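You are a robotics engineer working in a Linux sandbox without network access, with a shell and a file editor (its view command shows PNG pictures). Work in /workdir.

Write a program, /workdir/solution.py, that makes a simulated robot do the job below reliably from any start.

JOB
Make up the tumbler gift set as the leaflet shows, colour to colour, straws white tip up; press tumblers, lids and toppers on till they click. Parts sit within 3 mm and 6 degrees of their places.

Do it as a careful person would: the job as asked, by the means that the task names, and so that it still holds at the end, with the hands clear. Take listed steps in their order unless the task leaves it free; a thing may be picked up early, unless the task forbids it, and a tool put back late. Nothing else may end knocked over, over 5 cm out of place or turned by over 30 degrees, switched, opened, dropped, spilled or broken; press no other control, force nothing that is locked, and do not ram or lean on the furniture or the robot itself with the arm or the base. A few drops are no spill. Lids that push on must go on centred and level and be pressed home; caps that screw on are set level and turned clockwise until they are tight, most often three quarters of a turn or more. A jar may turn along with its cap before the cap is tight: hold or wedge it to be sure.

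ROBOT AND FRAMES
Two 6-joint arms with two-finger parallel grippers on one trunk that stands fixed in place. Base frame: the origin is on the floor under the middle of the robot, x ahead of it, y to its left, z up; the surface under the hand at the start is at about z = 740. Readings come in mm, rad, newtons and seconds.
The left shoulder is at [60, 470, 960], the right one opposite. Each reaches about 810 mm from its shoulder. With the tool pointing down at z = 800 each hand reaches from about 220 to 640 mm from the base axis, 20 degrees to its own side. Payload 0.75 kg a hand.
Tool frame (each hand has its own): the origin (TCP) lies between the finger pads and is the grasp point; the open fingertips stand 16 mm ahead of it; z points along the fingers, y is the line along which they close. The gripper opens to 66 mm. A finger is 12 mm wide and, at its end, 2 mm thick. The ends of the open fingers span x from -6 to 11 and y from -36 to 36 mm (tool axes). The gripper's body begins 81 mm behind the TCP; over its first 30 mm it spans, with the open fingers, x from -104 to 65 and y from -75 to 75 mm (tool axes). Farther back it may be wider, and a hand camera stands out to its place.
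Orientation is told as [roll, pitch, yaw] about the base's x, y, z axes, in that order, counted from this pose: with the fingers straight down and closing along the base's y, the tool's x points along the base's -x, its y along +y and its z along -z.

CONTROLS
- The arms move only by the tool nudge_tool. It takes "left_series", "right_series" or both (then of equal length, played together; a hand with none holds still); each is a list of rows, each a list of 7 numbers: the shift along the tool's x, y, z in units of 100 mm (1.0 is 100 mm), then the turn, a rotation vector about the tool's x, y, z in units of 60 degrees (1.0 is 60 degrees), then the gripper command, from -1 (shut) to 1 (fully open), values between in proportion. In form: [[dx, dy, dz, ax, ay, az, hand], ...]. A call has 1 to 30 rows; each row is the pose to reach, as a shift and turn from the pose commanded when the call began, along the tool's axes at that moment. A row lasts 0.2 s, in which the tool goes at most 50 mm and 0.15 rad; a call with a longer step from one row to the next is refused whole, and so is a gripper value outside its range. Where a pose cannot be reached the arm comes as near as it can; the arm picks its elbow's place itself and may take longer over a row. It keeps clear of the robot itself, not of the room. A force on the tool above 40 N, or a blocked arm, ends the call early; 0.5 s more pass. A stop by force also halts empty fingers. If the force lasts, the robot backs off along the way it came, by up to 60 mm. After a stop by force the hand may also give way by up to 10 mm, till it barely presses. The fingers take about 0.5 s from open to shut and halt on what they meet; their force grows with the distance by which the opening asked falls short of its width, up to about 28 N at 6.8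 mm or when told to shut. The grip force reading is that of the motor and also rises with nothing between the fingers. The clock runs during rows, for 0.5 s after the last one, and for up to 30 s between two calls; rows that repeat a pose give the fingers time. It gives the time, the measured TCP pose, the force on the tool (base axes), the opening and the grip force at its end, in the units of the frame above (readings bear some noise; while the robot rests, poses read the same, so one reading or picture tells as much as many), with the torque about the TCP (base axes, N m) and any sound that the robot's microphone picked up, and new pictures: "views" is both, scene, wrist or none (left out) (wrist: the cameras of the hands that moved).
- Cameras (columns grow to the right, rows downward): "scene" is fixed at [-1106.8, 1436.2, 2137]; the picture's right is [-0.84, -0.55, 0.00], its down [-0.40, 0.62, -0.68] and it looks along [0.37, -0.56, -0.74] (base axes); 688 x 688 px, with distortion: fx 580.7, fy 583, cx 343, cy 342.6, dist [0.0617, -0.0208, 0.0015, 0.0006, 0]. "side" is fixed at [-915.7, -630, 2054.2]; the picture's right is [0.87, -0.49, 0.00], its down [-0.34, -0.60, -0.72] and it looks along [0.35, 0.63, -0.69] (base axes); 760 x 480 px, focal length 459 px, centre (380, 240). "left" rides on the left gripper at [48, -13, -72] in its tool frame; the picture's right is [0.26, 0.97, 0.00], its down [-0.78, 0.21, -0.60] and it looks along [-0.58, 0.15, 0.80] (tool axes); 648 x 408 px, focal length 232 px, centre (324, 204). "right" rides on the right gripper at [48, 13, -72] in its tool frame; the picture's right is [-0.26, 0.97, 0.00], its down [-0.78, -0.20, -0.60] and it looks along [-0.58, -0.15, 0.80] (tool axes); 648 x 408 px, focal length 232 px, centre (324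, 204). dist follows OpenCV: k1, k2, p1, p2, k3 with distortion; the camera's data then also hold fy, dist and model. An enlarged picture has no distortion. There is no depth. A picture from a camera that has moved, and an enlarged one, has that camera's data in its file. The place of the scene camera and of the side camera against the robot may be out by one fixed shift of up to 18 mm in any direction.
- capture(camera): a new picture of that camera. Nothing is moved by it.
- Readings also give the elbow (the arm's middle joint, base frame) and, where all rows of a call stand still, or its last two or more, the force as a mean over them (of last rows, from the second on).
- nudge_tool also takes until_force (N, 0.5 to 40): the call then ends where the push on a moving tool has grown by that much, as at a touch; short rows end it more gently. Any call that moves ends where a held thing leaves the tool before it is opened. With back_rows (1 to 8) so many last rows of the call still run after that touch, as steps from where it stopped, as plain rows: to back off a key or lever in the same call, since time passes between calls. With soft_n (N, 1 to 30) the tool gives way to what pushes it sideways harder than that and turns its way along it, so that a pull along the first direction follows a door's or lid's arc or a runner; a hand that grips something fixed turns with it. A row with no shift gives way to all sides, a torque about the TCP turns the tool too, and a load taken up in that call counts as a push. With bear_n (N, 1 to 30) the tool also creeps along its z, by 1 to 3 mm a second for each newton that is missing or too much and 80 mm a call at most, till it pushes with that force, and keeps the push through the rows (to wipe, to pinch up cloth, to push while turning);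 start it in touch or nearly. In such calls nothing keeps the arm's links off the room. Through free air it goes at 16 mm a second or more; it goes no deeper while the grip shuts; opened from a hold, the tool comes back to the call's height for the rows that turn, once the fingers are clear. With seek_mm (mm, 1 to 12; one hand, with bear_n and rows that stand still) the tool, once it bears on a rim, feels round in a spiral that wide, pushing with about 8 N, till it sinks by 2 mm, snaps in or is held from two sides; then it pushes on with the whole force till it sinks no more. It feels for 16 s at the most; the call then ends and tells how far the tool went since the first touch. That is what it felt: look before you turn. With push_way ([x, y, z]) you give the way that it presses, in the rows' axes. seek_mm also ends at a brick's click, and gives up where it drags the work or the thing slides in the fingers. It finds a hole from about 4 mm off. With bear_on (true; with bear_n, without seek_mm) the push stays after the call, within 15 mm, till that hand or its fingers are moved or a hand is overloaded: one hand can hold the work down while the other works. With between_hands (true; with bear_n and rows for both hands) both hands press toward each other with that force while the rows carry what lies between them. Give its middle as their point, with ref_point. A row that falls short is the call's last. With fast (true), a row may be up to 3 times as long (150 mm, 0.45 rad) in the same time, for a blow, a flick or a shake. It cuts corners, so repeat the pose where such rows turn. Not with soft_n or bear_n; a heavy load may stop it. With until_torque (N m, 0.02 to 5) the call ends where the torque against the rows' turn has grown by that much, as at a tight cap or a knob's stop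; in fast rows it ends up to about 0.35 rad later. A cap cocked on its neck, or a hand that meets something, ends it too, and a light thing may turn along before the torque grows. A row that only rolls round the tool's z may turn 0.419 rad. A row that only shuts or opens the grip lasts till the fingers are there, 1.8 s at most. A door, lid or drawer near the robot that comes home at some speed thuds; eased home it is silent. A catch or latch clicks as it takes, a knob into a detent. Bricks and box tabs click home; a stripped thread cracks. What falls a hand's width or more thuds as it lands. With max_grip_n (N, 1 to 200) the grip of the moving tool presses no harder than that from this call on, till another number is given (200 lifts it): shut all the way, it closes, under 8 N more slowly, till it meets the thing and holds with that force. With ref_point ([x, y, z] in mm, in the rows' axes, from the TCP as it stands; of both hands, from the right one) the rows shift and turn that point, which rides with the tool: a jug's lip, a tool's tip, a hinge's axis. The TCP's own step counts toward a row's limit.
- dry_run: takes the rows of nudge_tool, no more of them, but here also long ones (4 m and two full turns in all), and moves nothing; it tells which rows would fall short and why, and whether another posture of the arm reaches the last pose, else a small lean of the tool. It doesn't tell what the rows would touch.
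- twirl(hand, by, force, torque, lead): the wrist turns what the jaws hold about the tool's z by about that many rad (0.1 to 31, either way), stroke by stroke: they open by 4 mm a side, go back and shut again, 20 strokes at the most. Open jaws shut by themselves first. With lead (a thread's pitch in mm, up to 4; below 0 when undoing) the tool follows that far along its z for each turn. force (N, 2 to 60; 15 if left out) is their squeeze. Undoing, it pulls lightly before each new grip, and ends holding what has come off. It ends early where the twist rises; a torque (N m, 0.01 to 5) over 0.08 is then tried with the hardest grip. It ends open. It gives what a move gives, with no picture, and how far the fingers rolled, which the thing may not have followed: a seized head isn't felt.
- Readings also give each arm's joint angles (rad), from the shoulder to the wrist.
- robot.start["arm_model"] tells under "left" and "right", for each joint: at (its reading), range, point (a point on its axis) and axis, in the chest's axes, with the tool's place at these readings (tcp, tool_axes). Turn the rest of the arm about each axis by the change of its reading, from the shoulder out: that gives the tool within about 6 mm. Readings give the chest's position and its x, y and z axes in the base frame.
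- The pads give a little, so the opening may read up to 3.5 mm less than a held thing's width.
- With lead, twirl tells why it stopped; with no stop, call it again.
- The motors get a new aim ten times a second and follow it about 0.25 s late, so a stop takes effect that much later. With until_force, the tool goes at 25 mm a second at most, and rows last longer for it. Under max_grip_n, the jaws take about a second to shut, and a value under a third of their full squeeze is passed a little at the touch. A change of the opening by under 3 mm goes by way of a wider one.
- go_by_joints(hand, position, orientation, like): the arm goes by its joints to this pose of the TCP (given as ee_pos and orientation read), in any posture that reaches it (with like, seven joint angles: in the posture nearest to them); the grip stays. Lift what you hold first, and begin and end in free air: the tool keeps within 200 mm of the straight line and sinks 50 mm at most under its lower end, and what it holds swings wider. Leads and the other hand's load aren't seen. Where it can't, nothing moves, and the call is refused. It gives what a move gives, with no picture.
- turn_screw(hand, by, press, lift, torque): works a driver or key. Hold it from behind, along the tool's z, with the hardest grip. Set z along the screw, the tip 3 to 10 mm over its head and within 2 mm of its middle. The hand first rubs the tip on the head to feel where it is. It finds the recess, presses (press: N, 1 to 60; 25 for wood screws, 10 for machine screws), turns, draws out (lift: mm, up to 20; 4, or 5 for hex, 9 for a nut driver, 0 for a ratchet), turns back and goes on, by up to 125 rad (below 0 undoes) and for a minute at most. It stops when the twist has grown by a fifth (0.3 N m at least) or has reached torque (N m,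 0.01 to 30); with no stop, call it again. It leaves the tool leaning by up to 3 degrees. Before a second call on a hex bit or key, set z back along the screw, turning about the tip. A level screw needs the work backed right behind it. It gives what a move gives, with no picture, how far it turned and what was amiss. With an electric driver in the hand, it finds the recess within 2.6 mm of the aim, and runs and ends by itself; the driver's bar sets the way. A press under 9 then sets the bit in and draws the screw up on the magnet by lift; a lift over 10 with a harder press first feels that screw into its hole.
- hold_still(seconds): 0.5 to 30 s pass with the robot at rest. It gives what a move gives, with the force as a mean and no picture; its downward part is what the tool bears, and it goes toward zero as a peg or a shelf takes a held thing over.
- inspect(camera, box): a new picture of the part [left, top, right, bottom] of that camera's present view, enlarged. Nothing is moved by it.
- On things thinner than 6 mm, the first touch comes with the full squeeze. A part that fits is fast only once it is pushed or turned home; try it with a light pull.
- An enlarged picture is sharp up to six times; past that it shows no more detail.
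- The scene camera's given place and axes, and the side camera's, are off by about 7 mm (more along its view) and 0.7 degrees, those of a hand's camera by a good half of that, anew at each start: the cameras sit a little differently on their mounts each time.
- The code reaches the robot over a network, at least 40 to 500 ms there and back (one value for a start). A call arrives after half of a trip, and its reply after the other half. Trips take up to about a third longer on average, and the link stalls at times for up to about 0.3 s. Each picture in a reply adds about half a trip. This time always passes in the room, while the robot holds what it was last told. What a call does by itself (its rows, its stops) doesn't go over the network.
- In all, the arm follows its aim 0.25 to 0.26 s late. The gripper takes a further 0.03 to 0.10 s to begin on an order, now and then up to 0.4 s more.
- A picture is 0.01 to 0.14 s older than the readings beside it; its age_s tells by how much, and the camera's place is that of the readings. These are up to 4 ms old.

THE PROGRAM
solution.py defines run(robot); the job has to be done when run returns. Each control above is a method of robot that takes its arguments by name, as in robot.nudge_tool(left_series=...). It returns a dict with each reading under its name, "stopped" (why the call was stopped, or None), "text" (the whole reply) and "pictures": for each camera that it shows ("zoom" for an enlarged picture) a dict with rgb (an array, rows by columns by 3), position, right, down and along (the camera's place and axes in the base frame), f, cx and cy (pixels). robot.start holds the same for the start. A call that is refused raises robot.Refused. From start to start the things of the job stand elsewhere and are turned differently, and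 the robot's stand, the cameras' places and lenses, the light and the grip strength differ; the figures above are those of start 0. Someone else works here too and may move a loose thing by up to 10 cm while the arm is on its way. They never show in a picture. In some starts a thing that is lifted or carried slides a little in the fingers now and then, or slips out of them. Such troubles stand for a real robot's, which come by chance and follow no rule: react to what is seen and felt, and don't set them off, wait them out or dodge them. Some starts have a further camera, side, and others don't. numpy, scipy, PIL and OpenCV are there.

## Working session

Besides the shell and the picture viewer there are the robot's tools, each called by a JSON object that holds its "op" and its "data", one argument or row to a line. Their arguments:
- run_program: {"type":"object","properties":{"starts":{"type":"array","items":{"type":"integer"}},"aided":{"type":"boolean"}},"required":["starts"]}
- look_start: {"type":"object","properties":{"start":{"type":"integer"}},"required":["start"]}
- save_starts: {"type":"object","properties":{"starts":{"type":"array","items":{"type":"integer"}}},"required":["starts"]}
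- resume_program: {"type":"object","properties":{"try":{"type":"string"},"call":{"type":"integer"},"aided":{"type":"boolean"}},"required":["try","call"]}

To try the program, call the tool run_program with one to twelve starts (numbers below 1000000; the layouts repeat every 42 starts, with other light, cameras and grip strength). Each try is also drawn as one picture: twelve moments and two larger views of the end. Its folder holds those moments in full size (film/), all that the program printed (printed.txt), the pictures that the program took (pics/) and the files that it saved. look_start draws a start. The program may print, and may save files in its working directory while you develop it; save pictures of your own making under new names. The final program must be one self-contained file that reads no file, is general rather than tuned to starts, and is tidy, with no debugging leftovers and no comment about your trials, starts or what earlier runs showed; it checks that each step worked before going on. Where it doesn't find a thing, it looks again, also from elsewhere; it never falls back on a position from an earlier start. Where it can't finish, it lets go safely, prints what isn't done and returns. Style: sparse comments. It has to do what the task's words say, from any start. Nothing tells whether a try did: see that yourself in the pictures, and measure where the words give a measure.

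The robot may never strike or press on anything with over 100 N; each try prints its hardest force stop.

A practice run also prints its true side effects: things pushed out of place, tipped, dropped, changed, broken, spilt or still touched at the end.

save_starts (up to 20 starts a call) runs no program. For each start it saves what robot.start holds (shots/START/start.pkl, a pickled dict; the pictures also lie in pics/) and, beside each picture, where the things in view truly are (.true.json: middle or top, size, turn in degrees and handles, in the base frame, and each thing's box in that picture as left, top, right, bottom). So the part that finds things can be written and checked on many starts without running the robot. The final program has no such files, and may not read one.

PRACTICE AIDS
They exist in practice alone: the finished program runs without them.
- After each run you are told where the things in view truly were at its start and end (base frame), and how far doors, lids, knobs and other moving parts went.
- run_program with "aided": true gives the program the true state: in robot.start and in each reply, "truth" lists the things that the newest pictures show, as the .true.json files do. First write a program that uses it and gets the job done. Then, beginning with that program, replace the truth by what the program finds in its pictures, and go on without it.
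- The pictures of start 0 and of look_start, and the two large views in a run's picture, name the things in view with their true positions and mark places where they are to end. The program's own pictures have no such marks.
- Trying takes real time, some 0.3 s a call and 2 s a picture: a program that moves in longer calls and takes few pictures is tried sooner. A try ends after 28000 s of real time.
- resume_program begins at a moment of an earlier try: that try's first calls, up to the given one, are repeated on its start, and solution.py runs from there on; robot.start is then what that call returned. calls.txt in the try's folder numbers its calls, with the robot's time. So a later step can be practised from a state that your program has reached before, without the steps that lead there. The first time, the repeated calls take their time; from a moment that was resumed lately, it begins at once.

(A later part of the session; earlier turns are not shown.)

```bash
cd /workdir; cat dev/src/3_find.py dev/src/4_motion.py
```

```text
# ---------------------------------------------------------------- finding things

CELL = 3.0
GROUND = np.stack(np.meshgrid(np.arange(252, 828, CELL), np.arange(-660, 780, CELL), TABLE + 2, indexing='ij'), -1)[:, :, 0]


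def arcs(radius, heights, start, stop, count):
    angles = np.linspace(start, stop, count) * DEG
    return [(radius * np.cos(a), radius * np.sin(a), z) for a in angles for z in heights]


def drum(radius, foot, top):
    return {'paint': arcs(radius, [foot + 3], -60, 60, 5) + arcs(radius - 3, [top], 90, 270, 5) + [(radius / 2, 0, top)],
            'other': arcs(radius + 3.5, [foot - 1], -80, 80, 5) + arcs(radius + 3.5, [top], 100, 260, 5)}


# What points about a standing part look like; x is towards the camera.
PROBES = {
    'ring': {'paint': arcs(33.5, [27], 0, 330, 12), 'wood': arcs(19, [21], 0, 300, 6) + arcs(43, [21], -90, 90, 5)},
    'boot': drum(30, 0, 26),
    'lid': drum(27, 8, 18),
    'topper': drum(10, 3, 20),
    'tumbler': {'paint': arcs(26.5, [15, 45, 75, 110], -45, 45, 3), 'dark': arcs(17, [130], 0, 300, 6),
                'other': arcs(34, [0], -50, 50, 3) + arcs(34, [30, 70, 110], -90, 90, 2)},
    'straw': {'paint': arcs(1, range(40, 141, 20), 0, 0, 1),
              'other': arcs(9, range(40, 141, 25), -90, 90, 2) + [(0, 0, 160), (7, 0, 10)]},
}


def unclaimed(view, solids):
    """The part of a picture that the known things do not cover."""
    covered = np.zeros(view.free.shape, np.uint8)
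    for solid in solids:
        if view.depth(solid).min() > 20:
            cv2.fillConvexPoly(covered, cv2.convexHull(np.rint(view.project(solid)).astype(np.int32)), 1)
    return 1 - cv2.dilate(covered, np.ones((3, 3))).astype(np.float32)


def evidence(view, kind, colour, solids=()):
    """For each spot of the table: how well the part would fit the picture there, and how well it is seen."""
    clear = unclaimed(view, solids)
    paint = view.field('swirl' if kind == 'tumbler' else colour, colour, 0.7)
    pictures = {'paint': cv2.dilate(paint, np.ones((3, 3))) if kind == 'ring' else paint, 'other': 1 - paint,
                'wood': view.tint('wood'), 'dark': ramp(view.image.max(2), 130, 90)}
    middle = GROUND + UP * np.mean(PROBES[kind]['paint'], 0)[2]
    ray = middle - view.p
    weight = view.read(clear, middle) * np.minimum(350 / norm(ray), 1) ** 2
    if kind in ('tumbler', 'straw'):
        weight *= ramp(norm(unit(ray)[..., :2]), 0.2, 0.6)
    likely = view.read(pictures['wood'] if kind == 'ring' else cv2.dilate(paint, np.ones((9, 9))), middle) > 0.3
    spots = GROUND[likely][:, None]
    turned = np.swapaxes(spin(2, bearing(view.p - spots[:, 0])), 1, 2)
    score = likely.astype(np.float32)
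    for look, points in PROBES[kind].items():
        points = spots + np.array(points, float) @ turned
        seen = view.read(clear, points).mean(1)
        score[likely] *= ramp(view.read(clear * pictures[look], points).mean(1) / np.maximum(seen, 0.7), 0.15, 1)
        weight[likely] *= seen
    return score, weight


def votes(views, kind, colour, solids):
    total, weights = 0, 0.25
    for view in views:
        score, weight = evidence(view, kind, colour, solids)
        weight = cv2.blur(weight, (3, 3))
        total += weight * (0.8 * cv2.dilate(score, np.ones((3, 3))) + 0.2 * cv2.blur(score, (3, 3)))
        weights += weight
    return total / weights


def peaks(field, count):
    found, field = [], field.copy()
    for _ in range(count):
        at = np.unravel_index(field.argmax(), field.shape)
        found.append((field[at], GROUND[at]))
        field[norm(GROUND - GROUND[at]) < 30] = 0
    return found


def find_stand(view):
    """Score, colours in order, middle and yaw of the best row of three rings in a picture."""
    rings = {colour: peaks(cv2.blur(evidence(view, 'ring', colour)[0], (3, 3)), 2) for colour in COLOURS}
    best = 0.0, None, None, None
    for k in range(3):
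        colours = COLOURS[k:] + COLOURS[:k]
        for (a, first), (b, middle), (c, last) in itertools.product(*(rings[colour] for colour in colours)):
            askew = norm((first + last) / 2 - middle) / 20 + abs(norm(last - first) - 2 * RING_PITCH) / 70
            score = (a * b * c) ** (1 / 3) * (1 - askew ** 2)
            if score > best[0]:
                best = score, colours, (first + middle + last) / 3, bearing(last - first)
    return best


class Traces:
    """What some pictures show of one part's colour, apart from the things that are known."""

    def __init__(self, world, thing, views, point):
        self.thing, self.layers = thing, []
        known = [other for other in world.known() if not other.holder]
        alike = [p + piece_points(piece, 2) @ R.T for other in known for p, R in [world.pose(other)]
                 for piece in other.pieces if piece.paint == thing.colour
                 or piece.paint == 'swirl' and other.colour == thing.colour]
        solids = [world.solid(other) for other in known]
        for view in views:
            paint = view.field(thing.pieces[0].paint, thing.colour, view.f / max(norm(point - view.p), 150))
            telling = unclaimed(view, alike) * np.maximum(unclaimed(view, solids), paint)
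            self.layers.append((view, paint * telling, telling))

    def share(self, points, blur=0, normals=None):
        """How far the pictures agree that points have the colour."""
        hits, seen = 0, 0.6
        for view, paint, telling in self.layers:
            facing = 1 if normals is None else ((view.p - points) * normals).sum(-1) > 0
            paint = np.minimum(cv2.dilate(paint, np.ones((blur, blur))), telling) if blur else paint
            hits, seen = hits + facing * view.read(paint, points), seen + facing * view.read(telling, points)
        return hits / seen

    def rate(self, middles, axes):
        """How well the part would lie within its colour at each of these middles and axes."""
        thing, turned = self.thing, np.swapaxes(frame(axes), 1, 2)
        body = np.vstack([piece_points(piece._replace(foot=piece.foot + 1.5, top=piece.top - 1.5),
                                       -2 - piece.bevel_top / 2, 8, int(piece.top - piece.foot) // 30 + 2)
                          for piece in thing.pieces if piece.paint in (thing.colour, 'swirl')])
        points = middles[:, None] + (body - UP * thing.height / 2) @ turned
        normals = body * [1, 1, 0] @ turned if thing.kind == 'tumbler' else None
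        return self.share(points, 0, normals).mean(1) - ramp(points[..., 2].min(1), TABLE - 1, TABLE - 20)

    def poses(self, blob):
        """Ratings, middles and axes of the part within a blob of points, for each way that it may face."""
        chance, found, size = np.random.default_rng(0), [], self.thing.height
        longest = np.linalg.svd(blob - blob.mean(0), full_matrices=False)[2][0]
        for facing in np.vstack([UP, -UP, longest, -longest, spin(2, np.arange(6) * np.pi / 3)[..., 0]]):
            middles = (blob.mean(0) + blob[chance.integers(len(blob), size=12)]) / 2
            axes = np.tile(facing, (12, 1))
            for noise in 0.62 ** np.arange(7):
                shifts, turns = chance.normal(size=(2, 12, 20, 3)) * noise * (np.arange(20) > 0)[:, None]
                slides = axes[:, None] * chance.normal(size=(12, 20, 1)) * noise * size / 6
                middles = (middles[:, None] + 6 * shifts + slides).reshape(-1, 3)
                axes = unit(axes[:, None] + turns * min(0.2, 20 / size)).reshape(-1, 3)
                ratings = self.rate(middles, axes) - (axes @ facing < 0.7)
                best = np.argsort(-ratings)[:12]
                middles, axes = middles[best], axes[best]
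            found.append((ratings.max(), middles.mean(0), unit(axes.mean(0))))
        found.sort(key=lambda pose: -pose[0])
        return [pose for i, pose in enumerate(found) if pose[0] > 0.85 * found[0][0]
                and all(pose[2] @ earlier[2] < 0.94 for earlier in found[:i])]


def blobs(voxels, mask):
    """The connected parts of a mask as arrays of points, the largest first."""
    labels = ndimage.label(mask, np.ones((3, 3, 3)))[0][mask]
    return [voxels[mask][labels == k] for k in np.argsort(-np.bincount(labels)) if (labels == k).sum() > 3]


def cores(mask, gap, width):
    """The stretches of a mask that are so wide, once its narrow gaps are closed."""
    return ndimage.maximum_filter(ndimage.minimum_filter(ndimage.maximum_filter(mask, gap), gap + width - 1), width)


class Terrain:
    """Whatever else is on the table, as heights over a grid."""

    STEP = 2 * CELL
    SPOTS = GROUND[::2, ::2]
    LEVELS = TABLE + 2 + STEP * np.arange(56)
    VOXELS = (SPOTS[:, :, None] + np.outer(LEVELS - LEVELS[0], UP)).astype(np.float32)

    def __init__(self, heights, bare):
        self.heights, self.bare = heights, bare
        solid = self.LEVELS <= heights[..., None]
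        self.distances = self.STEP * (ndimage.distance_transform_edt(~solid) - ndimage.distance_transform_edt(solid))

    def bare_around(self):
        """How far the ground is bare about each spot."""
        return self.STEP * ndimage.distance_transform_edt(np.pad(self.bare, 1))[1:-1, 1:-1]

    def clearance(self, points):
        cells = np.moveaxis(points - self.SPOTS[0, 0], -1, 0) / self.STEP
        beside = np.maximum(-cells[0], 0) * self.STEP
        return ndimage.map_coordinates(self.distances, cells, order=1, mode='nearest') + beside - self.STEP / 2

    @classmethod
    def unseen(cls):
        return cls(np.where(cls.SPOTS[..., 0] > 620, TABLE + 300, TABLE + 190), np.zeros(cls.SPOTS.shape[:2], bool))

    @classmethod
    def carved(cls, views, solids):
        """Bare ground shows no edges; on the rest, things rise as far as the pictures agree on colour or black."""
        voxels, marked, seen, edged = cls.VOXELS, 0, 0, 0
        for view in views:
            image, clear = cv2.GaussianBlur(view.image, (0, 0), 0.8), unclaimed(view, solids) * view.free
            high, light = image.max(2), np.percentile(image.mean(2), 90)
            ink = (np.ptp(image, axis=2) > 0.25 * high + 8) | (high < 0.28 * light)
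            edges = np.hypot(*np.gradient(np.log(image.mean(2) + 10))) > 0.035
            layers = np.dstack([clear, clear * ndimage.maximum_filter(ink, 3), clear * (ink | edges)])
            depth, uv = view.depth(voxels), view.project(voxels).reshape(len(voxels), -1, 2)
            shown = sample(layers, uv).reshape(voxels.shape) * (ramp(depth, 750, 450) * (depth > 40))[..., None]
            seen, marked, edged = seen + shown[..., 0], marked + shown[..., 1], edged + shown[:, :, 0, 2]
        taken = np.zeros(edged.shape, np.uint8)
        for solid in solids:
            cells = np.rint((solid - cls.SPOTS[0, 0])[:, 1::-1] / cls.STEP).astype(np.int32)
            cv2.fillConvexPoly(taken, cv2.convexHull(cells), 1)
        busy = (edged > 0.3 * seen[:, :, 0] - 0.1) & ~ndimage.binary_dilation(taken, iterations=2)
        bulky = cores(busy, 3, 9)
        solid = (ndimage.uniform_filter(1.0 * (marked > 0.72 * seen + 0.5), 2) > 0.6) & bulky[..., None]
        heights = np.where(solid, cls.LEVELS, cls.LEVELS[0]).max(2).clip(max=TABLE + 240)
        tall = ndimage.maximum_filter(np.where(heights > TABLE + 110, heights + 20, 0), (13, 23)) * cores(busy, 7, 9)
        heights = np.max([ndimage.maximum_filter(heights, 3) * bulky, tall, TABLE + 2 + 6 * busy], 0)
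        return cls(heights, heights < TABLE + 3)


# ---------------------------------------------------------------- moving the soft arms

# A joint rests anywhere in a band about its command: it sags under load and sticks by friction.
GIVE = np.array([23.0, 3.0, 2.5, 16.0, 7.5, 18.0]) / 1000
STICK = np.array([4.7, 4.3, 6.0, 1.7, 3.3, 3.6]) / 1000
STICK_PER_LOAD = np.array([0.0, 1.3, 0.0, 0.0, 0.0, 0.0]) / 1000
STIFFNESS = np.array([43.0, 265.0, 227.0, 10.0, 37.0, 10.0])
OPEN = 66.0


class Mishap(Exception):
    """A step did not work; the job takes stock and tries again."""


class Arm:
    def __init__(self, name, start):
        self.name, self.side = name, -1 if name == 'left' else 1
        self.balance = white_balance(start['pictures'][name]['rgb'])
        self.read(start)
        self.command = self.q.copy()
        self.in_step = False
        self.jaws = OPEN
        self.payload = 0.0
        self.trim = np.zeros((2, 6))
        self.body = block_points(self.side)

    def read(self, reply):
        coarse = np.array(reply[self.name + '_joint angles'], float)[[0, 1, 3, 4, 5, 6]]
        R = Rotation.from_euler('xyz', reply[self.name + '_orientation']).as_matrix() @ DOWN
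        fine = inverse(self.side, np.array(reply[self.name + '_ee_pos'], float), R)
        self.q = fine if abs(fine - coarse).max() < 0.02 else coarse
        self.gap = float(reply[self.name + '_finger_gap'])

    def aim_for(self, q, way):
        """The command that brings the joints to q when they go the given way (0: at rest)."""
        load = gravity(self.side, q, self.payload)
        half = STICK + STICK_PER_LOAD * abs(load) + (self.trim[1] - self.trim[0]) / 2
        return q - GIVE * load + self.trim.mean(0) + way * np.maximum(half, 0.001)

    def learn(self, q, way):
        miss = np.clip(q - self.q, -0.006, 0.006)
        self.trim += miss * np.where(way == np.array([[-1], [1]]), 0.2, 0.03) * (way != 0)
        self.trim = np.clip(self.trim, -0.03, 0.03)


def eased(count):
    return (1 - np.cos(np.linspace(0, np.pi, count + 1)[1:])) / 2


def strides(side, path, reach, turn):
    """The length of each step of a joint path, as a share of the allowed shift or turn."""
    chain = forward(side, path)
    turns = norm(rotvec(np.swapaxes(chain.R[:-1], 1, 2) @ chain.R[1:]))
    return np.max([norm(np.diff(chain.p, axis=0)) / reach, turns / turn,
                   abs(np.diff(path, axis=0)).max(1) / (1.2 * turn)], 0)


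def swept(side, a, b, reach=40.0):
    """Rows from a to b by the joints, starting and ending gently."""
    length = strides(side, np.linspace(a, b, 9), reach, 0.135).max() * 8
    count = int(length) + 3
    pace = np.minimum(np.minimum(np.arange(count) + 1, count - np.arange(count) - 0.5) / 2.5, 1)
    return a + np.outer(np.cumsum(pace) / pace.sum(), b - a)


class Driver:
    """Plays joint paths through the robot's Cartesian rows."""

    def __init__(self, robot):
        self.robot = robot
        self.arms = [Arm(name, robot.start) for name in ('left', 'right')]
        self.clicked = False

    def call(self, control, **arguments):
        try:
            reply = getattr(self.robot, control)(**arguments)
        except self.robot.Refused as refusal:
            raise Mishap(f'{control} was refused: {refusal}')
        if 'left_ee_pos' in reply:
            for arm in self.arms:
                arm.read(reply)
        self.clicked |= 'snap' in reply['text'] or 'click' in reply['text']
        return reply

    def play(self, arm, commands):
        path = np.vstack([arm.command, commands])
        parts = np.ceil(strides(arm.side, path, 47.0, 0.143) + 1e-6).astype(int)
        path = np.vstack([np.linspace(a, b, n + 1)[1:] for a, b, n in zip(path, path[1:], parts)])
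        for chunk in np.array_split(path, (len(path) + 29) // 30):
            start, chain = forward(arm.side, arm.command), forward(arm.side, chunk)
            rows = np.c_[(chain.p - start.p) @ start.R / 100, rotvec(start.R.T @ chain.R) / (60 * DEG),
                         np.full(len(chunk), arm.jaws / 33 - 1)]
            reply = self.call('nudge_tool', **{arm.name + '_series': rows.tolist()})
            arm.command = chunk[-1]
            if reply['stopped'] or 'out of reach' in reply['text']:
                arm.command, arm.in_step = arm.q.copy(), False
                raise Mishap(f'the {arm.name} arm was stopped: {reply["stopped"] or "out of reach"}')

    def follow(self, arm, path, free=True):
        """Bring the readings along a joint path, leading each joint by its friction."""
        steps = np.diff(np.vstack([arm.q, path]), axis=0)
        way = np.sign(steps) * (abs(steps).sum(0) > 0.0004) * (abs(steps) > 1e-6)
        commands = arm.aim_for(path, way)
        before = arm.q  #D
        self.play(arm, np.vstack([commands, commands[-1], arm.aim_for(path[-1], 0)]))
        DBG.servo(arm, before, path, way, commands, free)  #D
        if free:
            arm.learn(path[-1], way[-1])

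    def jump(self, arm, q):
        """An absolute move, which also tells for certain what the arm is commanded to."""
        command = arm.aim_for(q, 0)
        chain = forward(arm.side, command)
        reply = self.call('go_by_joints', hand=arm.name, position=chain.p.tolist(),
                          orientation=Rotation.from_matrix(chain.R @ DOWN).as_euler('xyz').tolist(),
                          like=np.insert(command, 2, 0).tolist())
        arm.in_step = not reply['stopped']
        arm.command = command if arm.in_step else arm.q.copy()

    def grip(self, arm, jaws, rows=3):
        arm.jaws = float(np.clip(jaws, 0, OPEN))
        self.play(arm, np.tile(arm.command, (rows, 1)))

    def push(self, arm, forces):
        """Bear straight down with one force after another until something clicks."""
        q = arm.q.copy()
        chain = forward(arm.side, q)
        lever = levers(arm.side, chain, chain.p)
        yielding = lever / 1000 / STIFFNESS[:, None]
        lead = arm.aim_for(q, np.tanh(-yielding[:, 2] * forces[0] / 0.003))
        for force in forces:
            self.play(arm, np.linspace(arm.command, lead - force * yielding[:, 2], 4)[[1, 2, 3, 3, 3]])
            aside = (forward(arm.side, arm.q).p - chain.p) * [1, 1, 0]
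            DBG.note('  pushed', aside, DBG.force(arm))  #D
            if self.clicked:
                break
            lead -= 0.8 * yielding @ np.linalg.solve(lever.T @ yielding, aside)


# ---------------------------------------------------------------- keeping clear

# An upright box with rounded corners; a cylinder has no half sizes.
Block = namedtuple('Block', 'x y top radius yaw half_x half_y', defaults=(0.0, 0.0, 0.0))
LINK_RADIUS = 38.0


def distances(points, blocks):
    """Distance of each point from the nearest block."""
    nearest = np.full(points.shape[:-1], np.inf)
    low, high = points.reshape(-1, 3).min(0), points.reshape(-1, 3).max(0)
    for b in blocks:
        size = b.radius + np.hypot(b.half_x, b.half_y) + 70
        if low[2] > b.top + 70 or (low[:2] - size > b[:2]).any() or (high[:2] + size < b[:2]).any():
            continue
        local = abs((points[..., :2] - b[:2]) @ spin(2, b.yaw)[:2, :2])
        aside = norm(np.maximum(local - [b.half_x, b.half_y], 0)) - b.radius
        nearest = np.minimum(nearest, np.maximum(aside, points[..., 2] - b.top))
    return nearest


def placed(chain, points):
    return chain.p[..., None, :] + points @ np.swapaxes(chain.R, -1, -2)


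def link_points(chain):
    """Centres of balls that cover the forearm."""
    shares = np.linspace(0, 1, 8)[:, None]
    return chain.wrist[..., None, :] * (1 - shares) + chain.elbow[..., None, :] * shares
```

```bash
cd /workdir; cat dev/src/5_pilot.py dev/src/6_scout.py
```

```text
def strain(q):
    """How ill a posture suits fine work; inf where the arm cannot take it."""
    cost = (4 * ramp(q[..., 2], 0.8, 0.42) ** 2 + 4 * ramp(q[..., 4], 0.6, 0.24) ** 2
            + 0.5 * q[..., 3] ** 2 + 0.35 * q[..., 5] ** 2)
    return np.where(within_limits(q) & (q[..., 2] > 0.42), cost, np.inf)


YAWS = np.arange(-180, 180, 10) * DEG
CRUISE = 1040.0


class Pilot:
    """Moves the hands about the bench without touching anything, and looks with their cameras."""

    def __init__(self, robot):
        self.robot = robot
        self.driver = Driver(robot)
        self.arms = self.driver.arms
        self.world = World(self.arms)
        self.terrain = Terrain.unseen()
        self.parked = set()
        self.bound_for = {}
        self.cautions = []

    def other(self, arm):
        return self.arms[arm is self.arms[0]]

    def held(self, arm):
        return next((thing for thing in self.world.things if thing.holder is arm), None)

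    def blocks(self, ignore=()):
        found = list(self.cautions)
        for thing in self.world.known():
            if thing.holder or thing in ignore:
                continue
            p, R = self.world.pose(thing)
            if thing.kind == 'stand':
                found.append(Block(*p[:2], p[2] + 22, 0, bearing(R[:, 0]), 130, 61))
                found += [Block(*(p + R[:, 0] * ring.x)[:2], p[2] + ring.top, ring.radius) for ring in thing.pieces]
            else:
                lean = R[:, 2] * thing.height / 2
                top = p[2] + max(2 * lean[2], 0) + thing.radius * norm(R[:2, 2])
                found.append(Block(*(p + lean)[:2], top, thing.radius, bearing(lean), norm(lean[:2])))
        return found

    def hull(self, arm):
        """Points on the hand and on what it holds, in tool axes."""
        points, thing = [finger_points(arm.gap), finger_points(max(arm.gap, arm.jaws)), arm.body], self.held(arm)
        if thing:
            p, R = self.world.local(thing)
            ring = spin(2, np.arange(12) * np.pi / 6)[..., 0] * thing.radius
            points += [p + (ring + z * UP) @ R.T for z in np.linspace(0, thing.height, int(thing.height / 20) + 2)]
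        return np.unique(np.vstack(points), axis=0)

    def from_arm(self, arm, points):
        """Distance of points from an arm, where it stands and where it is about to go."""
        chain = self.world.chain(arm, np.array([arm.q] + self.bound_for.get(arm, [])))
        hand, links = (cKDTree(part.reshape(-1, 3)).query(points, distance_upper_bound=150)[0]
                       for part in (placed(chain, self.hull(arm)), link_points(chain)))
        return np.minimum(hand - 6, links - LINK_RADIUS)

    def clearance(self, points, ignore=()):
        return np.minimum(distances(points, self.blocks(ignore)), points[..., 2] - TRAY_FLOOR)

    def path_room(self, arm, path):
        chain = self.world.chain(arm, path)
        room = 60
        for points, radius in ((placed(chain, self.hull(arm)), 0), (link_points(chain), LINK_RADIUS)):
            nearest = np.min([self.clearance(points), self.terrain.clearance(points),
                              self.from_arm(self.other(arm), points)], 0)
            room = np.minimum(room, nearest.min(-1) - radius)
        return room

    def grip_pose(self, arm):
        p, R = self.world.tool(arm)
        return p + R @ GRIP, R

    def reading_for(self, arm, point, R):
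        q = self.world.joints(arm, point - R @ GRIP, R)
        if not np.isfinite(q).all():
            raise Mishap(f'the {arm.name} hand cannot reach there')
        return q

    def line(self, arm, points, R, step=10.0, free=True):
        """Move the grasp point along straight lines through the given points."""
        start, axes = self.grip_pose(arm)
        path = []
        for point in np.reshape(points, (-1, 3)):
            turn = rotvec(R @ axes.T)
            shares = eased(int(max(1.5 * norm(point - start) / step, 1.5 * norm(turn) / 0.06)) + 2)
            path.append(self.reading_for(arm, start + np.outer(shares, point - start),
                                         rotation(np.outer(shares, turn)) @ axes))
            start, axes = point, R
        self.parked.discard(arm)
        self.driver.follow(arm, np.vstack(path), free)

    def raised(self, arm, q, height, pull=0):
        """The pose q at least so high, and drawn in towards the shoulder by `pull` or as far as need be."""
        chain = forward(arm.side, q)
        inward = unit((shoulder(arm.side) - chain.p) * [1, 1, 0])
        points = chain.p + UP * max(height - chain.p[2], 0) + np.outer(pull + np.arange(0, 200, 10), inward)
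        options = inverse(arm.side, points, chain.R)
        options = options[within_limits(options) & (options[:, 2] > 0.4)]
        return options[0] if len(options) and (pull or height > chain.p[2]) else q

    def regain(self, arm):
        """After a stop, the arm's command is known again only by an absolute move."""
        if not arm.in_step:
            self.driver.jump(arm, self.raised(arm, arm.q, forward(arm.side, arm.q).p[2] + 5))

    def travel(self, arm, q):
        """Go to the readings q by the shortest way that keeps clear of everything."""
        self.parked.discard(arm)
        self.regain(arm)
        ends = self.path_room(arm, np.array([arm.q, q]))
        low = forward(arm.side, np.array([arm.q, q])).p[:, 2].min() - 1
        best = -np.inf, None
        detours = itertools.product(np.arange(0, max(1200 - low, 60), 30), (0, 80, 160))
        for lift, pull in sorted(detours, key=sum):
            stops = [arm.q, self.raised(arm, arm.q, low + lift), self.raised(arm, arm.q, low + lift, pull),
                     self.raised(arm, q, low + lift, pull), self.raised(arm, q, low + lift), q]
            legs = [(a, b) for a, b in zip(stops, stops[1:]) if abs(a - b).max() > 0]
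            dense = np.vstack([swept(arm.side, a, b, 20.0) for a, b in legs])
            points = forward(arm.side, dense).p
            wanted = np.minimum(24, np.min([end - 3 + 0.12 * norm((points - at)[:, :2])
                                            for end, at in zip(ends, points[[0, -1]])], 0))
            spare = (self.path_room(arm, dense) - wanted).min()
            if spare > -18 and spare - (lift + pull) / 60 > best[0]:
                best = spare - (lift + pull) / 60, legs
                note = f'  travel {arm.name} lift {lift:.0f} pull {pull} spare {spare:.0f} ends'  #D
            if spare >= -1:
                best = 0, legs
                note = f'  travel {arm.name} lift {lift:.0f} pull {pull} spare {spare:.0f} ends'  #D
                break
        DBG.note(note if best[1] else 'no way', ends)  #D
        if not best[1]:
            raise Mishap(f'there is no clear way for the {arm.name} arm')
        self.driver.follow(arm, np.vstack([swept(arm.side, a, b) for a, b in best[1]]))

    def park(self, arm):
        if arm not in self.parked:
            arm.jaws = arm.jaws if self.held(arm) else OPEN
            self.travel(arm, self.reading_for(arm, np.array([330, -500.0 * arm.side, CRUISE]), attitude(0, 0)))
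            self.parked.add(arm)

    def vantage(self, arm, point, wish, ignore=()):
        """Cost and readings of the best pose for seeing a point.

        `wish` rates the line of sight: its heading, slope, length and angle from the fingers.
        """
        yaw, tilt, gaze, reach = (a.ravel() for a in np.meshgrid(
            YAWS, np.arange(-10, 61, 10) * DEG, np.array([10, 17, 24, 31, 40]) * DEG,
            [170, 220, 280, 340, 400, 480, 580]))
        R = attitude(yaw, tilt)
        ray = (R @ unit(np.c_[-np.sin(gaze), 0 * gaze - 0.13 * arm.side, np.cos(gaze)])[..., None])[..., 0]
        q = self.world.joints(arm, point - reach[:, None] * ray - R @ camera_mount(arm.side)[0], R)
        cost = wish(bearing(ray), -np.arcsin(ray[:, 2]), reach, gaze) + 0.4 * strain(q)
        order = np.argsort(cost)[:min(np.isfinite(cost).sum(), 600)]
        shares = np.linspace(0.15, 0.9, 16)
        best = np.inf, None
        for chunk in (order[k:k + 40] for k in range(0, len(order), 40)):
            if cost[chunk[0]] > best[0]:
                break
            sight = point - ((1 - shares)[:, None] * (reach[:, None] * ray)[chunk, None])
            hiding = np.minimum(distances(sight, self.blocks(ignore)), self.from_arm(self.other(arm), sight))
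            room = self.path_room(arm, q[chunk])
            total = cost[chunk] + 6 * ramp((hiding / shares).min(1), 25, -10) + 3 * ramp(room, 50, 25)
            total[room < 25] = np.inf
            best = min(best, (total.min(), q[chunk[total.argmin()]]), key=lambda option: option[0])
        return best

    def picture(self, arm, subjects=()):
        """A picture from the arm's camera, enlarged about the given points."""
        world = self.world
        for each in self.arms:
            world.drift(each, each.q)
        p, R = world.camera(arm, arm.q)
        whole = self.robot.start['pictures'][arm.name]
        size = np.array(whole['rgb'].shape[1::-1])
        d = (np.reshape(subjects, (-1, 3)) - p) @ R
        if len(d) and d[:, 2].min() > 20:
            uv = np.clip([whole['cx'], whole['cy']] + whole['f'] * d[:, :2] / d[:, 2:], 0, size)
            share = max(((np.ptp(uv, axis=0) + 24) / size).max(), whole['f'] / d[:, 2].mean() / 4, 0.2)
            if share < 0.85:
                half = share * size / 2
                middle = np.clip((uv.min(0) + uv.max(0)) / 2, half, size - half)
                box = np.r_[middle - half, middle + half].round().astype(int).tolist()
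                return world.view(arm, self.driver.call('inspect', camera=arm.name, box=box)['pictures']['zoom'])
        return world.view(arm, self.driver.call('capture', camera=arm.name)['pictures'][arm.name])

    def look(self, arm, things, subjects=(), others=3):
        """Fit the given things, and a few of their neighbours, to a new picture."""
        world = self.world
        view = self.picture(arm, subjects)
        DBG.look(self, view, things)  #D
        fits = {thing: world.fit(view, thing) for thing in things}
        for thing, fit in fits.items():
            if thing.holder and fit.seen >= 8 and not matches(fit):
                DBG.note('  retry', fit)  #D
                before = world.P.copy()
                world.loosen(thing, [5, 0.5, 5, 1, 8, 1], thing.grasped)
                slid = world.fit(view, thing, 0.6)
                if matches(slid, 0.6):
                    fits[thing] = slid
                else:
                    world.P = before
                    world.loosen(thing, [1.5, 0.3, 1.5, 0.5, 3, 0.5], thing.grasped)
        self.align(view, others, things)
        DBG.looked(self, view, fits)  #D
        return fits

    def align(self, view, count, done=()):
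        """Fit the nearest things that stand in a picture, which also tells where the camera is."""
        world = self.world
        near = {thing: norm(world.pose(thing)[0] - view.p) for thing in world.known()
                if not thing.holder and thing.kind != 'socket' and thing not in done}
        for thing in sorted(near, key=near.get):
            if count and near[thing] < 550 and view.sees(world.solid(thing)).any():
                count -= matches(world.fit(view, thing))


# ---------------------------------------------------------------- looking for the parts

KINDS = ('boot', 'tumbler', 'lid', 'straw', 'topper')

# Where the survey looks: x, y outward from the middle of the bench, heading outward and slope.
MIDDLE = 70.0
SURVEY = ((620, 30, -20, 65), (390, 0, -30, 65), (400, 130, 0, 50), (380, 380, 45, 50), (390, 260, -15, 65),
          (620, 270, -8, 65), (560, 330, 0, 50), (620, 510, 8, 65), (390, 510, 10, 65), (400, 400, -35, 50))


def overhead(heading, slope, distance):
    return lambda h, s, reach, gaze: ((wrapped(h - heading) / 0.35) ** 2 + ((s - slope) / 0.16) ** 2
                                      + ((reach - distance) / 60) ** 2 + ((gaze - 0.3) / 0.1) ** 2)


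def sideways(heading, slope):
    return lambda h, s, reach, gaze: (7 * np.cos(h - heading) ** 2 + ((s - slope) / 0.2) ** 2
                                      + ((reach - 210) / 80) ** 2 + ((gaze - 0.5) / 0.25) ** 2)


def surround(points, reach):
    return (np.reshape(points, (-1, 1, 3)) + reach * np.vstack([np.eye(3), -np.eye(3)])).reshape(-1, 3)


class Scout(Pilot):
    """Finds the stand and the parts, at the start and whenever one is not where it was."""

    def __init__(self, robot):
        super().__init__(robot)
        self.stand = self.world.add('stand', COLOURS)
        self.parts = {(kind, colour): self.world.add(kind, colour) for kind in KINDS for colour in COLOURS}
        self.sockets = {colour: self.world.add('socket', colour) for colour in COLOURS}
        self.clutter = {}

    def glance(self, arm, point, wish, subjects=()):
        """A picture of a point, if the arm is free and can get one."""
        if self.held(arm):
            return []
        self.park(self.other(arm))
        q = self.vantage(arm, point, wish)[1]
        if q is None:
            return []
        arm.jaws = OPEN
        self.travel(arm, q)
        view = self.picture(arm, subjects)
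        DBG.look(self, view, [])  #D
        return [view]

    def sweep(self, turn=0.0):
        views = []
        for arm in self.arms:
            for x, y, heading, slope in SURVEY:
                wish = overhead(-arm.side * (heading + turn) * DEG, slope * DEG, 370 + 4 * (65 - slope))
                views += self.glance(arm, np.array([x, MIDDLE - arm.side * y, TABLE]), wish)
        return views

    def revisit(self, views, count):
        """Fit what is known to earlier pictures, then place their cameras by the result."""
        for view in views:
            self.world.drift(view.arm, view.q, 400)
            self.world.aim(view)
            self.align(view, count)
        for view in views:
            self.world.drift(view.arm, view.q, 4000)
            self.world.aim(view)

    def place_stand(self, views):
        world, stand = self.world, self.stand
        sightings = [find_stand(view) for view in views]
        order = np.argsort([-sighting[0] for sighting in sightings])
        score, colours, middle, yaw = sightings[order[0]]
        if score > 0.4:
            stand.colour, stand.pieces = colours, pieces_of('stand', colours)
            world.put(stand, np.r_[middle[:2], TABLE], spin(2, yaw), [30, 30, 0.1, 0.05, 0.05, 6])
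            self.revisit([views[i] for i in order], 1)

    def identify(self, views, things, sure=0.3):
        """Place the things that the pictures show standing, the clearest first; return the doubtful ones."""
        world, doubtful = self.world, {}
        for least in (0.52, sure, sure):
            solids = self.solids()
            for thing in [thing for thing in things if thing.p is None]:
                field = votes(views, thing.kind, thing.colour, solids)
                for other in world.known():
                    if not other.holder and other.kind != 'socket':
                        field[norm((GROUND - world.pose(other)[0])[..., :2]) < 0.8 * (other.radius + thing.radius)] = 0
                score, spot = doubtful[thing] = peaks(field, 1)[0]
                if score > (least if thing.kind == 'tumbler' else least + 0.1):
                    DBG.note(f'  found {thing} {score:.2f}', spot)  #D
                    world.put(thing, spot, np.eye(3), [4, 4, 2, 1, 1, 0])
                    if thing.kind == 'straw':
                        world.tie(self.sockets[thing.colour], thing, spot, [0.5, 0.5, 0.5, 0, 0, 0])
        self.revisit(views, 8)
        return {thing: spot for thing, (score, spot) in doubtful.items() if thing.p is None and score > 0.1}

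    def solids(self, margin=0.0):
        return [self.world.solid(thing, margin) for thing in self.world.known() if not thing.holder]

    def circle(self, point, distance=380.0, subjects=()):
        """Pictures of a point from several sides."""
        free = sorted((arm for arm in self.arms if not self.held(arm)), key=lambda arm: norm(point - shoulder(arm.side)))
        sides = [(arm, turn) for arm in free[:1] for turn in (-65, 0, 65)]
        sides += [(arm, 0) for arm in free[1:] if norm(point - shoulder(arm.side)) < 560 + distance]
        slope = (55 if point[2] < TABLE + 100 else 35) * DEG
        return [view for arm, turn in sides for view in self.glance(
            arm, point, overhead(bearing(point - shoulder(arm.side)) + turn * DEG, slope, distance), subjects)]

    def survey(self):
        world, things = self.world, list(self.parts.values())
        for arm in self.arms:
            world.find_mount(world.view(arm, self.robot.start['pictures'][arm.name]))
            self.driver.jump(arm, self.raised(arm, arm.q, CRUISE))
        views = []
        for turn in (0, 30):
            views += self.sweep(turn)
            if self.stand.p is None:
                self.place_stand(views)
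            if self.stand.p is None:
                continue
            for thing, spot in self.identify(views, things).items():
                closer = self.circle(spot)
                self.revisit(closer, 4)
                self.identify(closer, [thing], 0.22)
            if all(thing.p is not None for thing in things):
                break
        if self.stand.p is None:
            raise Mishap('the gift stand was not found')
        self.terrain = Terrain.carved(views, self.solids(4))
        middle = np.array([500.0, MIDDLE, TABLE])
        self.clutter = {thing: Traces(world, thing, views, middle) for thing in things if thing.p is not None}

    def sightings(self, thing, views):
        """Where the pictures show a part's colour that was not there at first, the likeliest place first."""
        traces, voxels = Traces(self.world, thing, views, thing.last), Terrain.VOXELS[:, :, :40]
        shown = traces.share(voxels, 5) > 0.6
        if thing in self.clutter:
            shown[shown] = self.clutter[thing].share(voxels[shown], 7) < 0.6
        found = [traces.poses(blob)[0] for blob in blobs(voxels, shown)[:6] if self.clearance(blob).min() < 25]
        DBG.note('  sightings', [(round(r, 2), m, a) for r, m, a in found])  #D
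        return [(middle, axis) for rating, middle, axis in sorted(found, key=lambda pose: -pose[0]) if rating > 0.45]

    def adopt(self, thing, views, poses):
        """Give a part whichever of these poses its outline fits best, if any."""
        world = self.world
        x, P, best = world.x, world.P, (0, None)
        for rating, middle, axis in poses:
            world.x, world.P = x.copy(), P.copy()
            world.put(thing, middle - axis * thing.height / 2, frame(axis), [3, 3, 3] + [min(8, 300 / thing.height)] * 3,
                      pivot=thing.height / 2)
            fits = []
            for view in views * 2:
                world.drift(view.arm, view.q, 400)
                fits.append(world.fit(view, thing))
            merit = sum(fit.seen * (2 * fit.share - 1) for fit in fits[len(views):])
            DBG.note(f'  pose {rating:.2f} merit {merit:.0f}', world.point(thing, thing.height / 2), world.pose(thing)[1][:, 2], [f'{f.seen} {f.share:.2f}' for f in fits[len(views):]])  #D
            if merit > best[0] and sum(map(matches, fits[len(views):])) > 1:
                best = merit, (world.x, world.P, thing.p, thing.R)
        world.x, world.P, thing.p, thing.R = best[1] or (x, P, None, None)

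    def scrutinise(self, thing, views, middle, axis):
        """Take close pictures of a sighting and settle from them how the part lies."""
        ends = middle + np.outer([-0.5, 0.5], axis) * thing.height
        closer = self.circle(middle, 200 + thing.height / 2, surround(ends, thing.radius + 20))
        self.revisit(closer, 3)
        around = middle + np.outer(np.linspace(-0.2, 0.2, 9), axis) * thing.height
        self.adopt(thing, closer, Traces(self.world, thing, closer + views, middle).poses(around))

    def search(self, thing):
        """Look for a thing about where it was, then all over the bench."""
        near = np.r_[thing.last[:2], TABLE] if thing.last is not None else None
        self.cautions = [] if near is None else [Block(*near[:2], TRAY_FLOOR + thing.height + 30, 150)]
        thing.last = self.world.pose(self.stand)[0] if near is None else near
        try:
            for pictures in (lambda: self.circle(thing.last), self.sweep):
                views = pictures()
                self.revisit(views, 4)
                if views and thing is self.stand:
                    self.place_stand(views)
                for middle, axis in self.sightings(thing, views)[:2] if views and thing is not self.stand else ():
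                    if thing.p is None:
                        self.scrutinise(thing, views, middle, axis)
                if thing.p is not None:
                    DBG.located(self, thing)  #D
                    return
        finally:
            self.cautions = []
        raise Mishap(f'the {thing} was not found')
```

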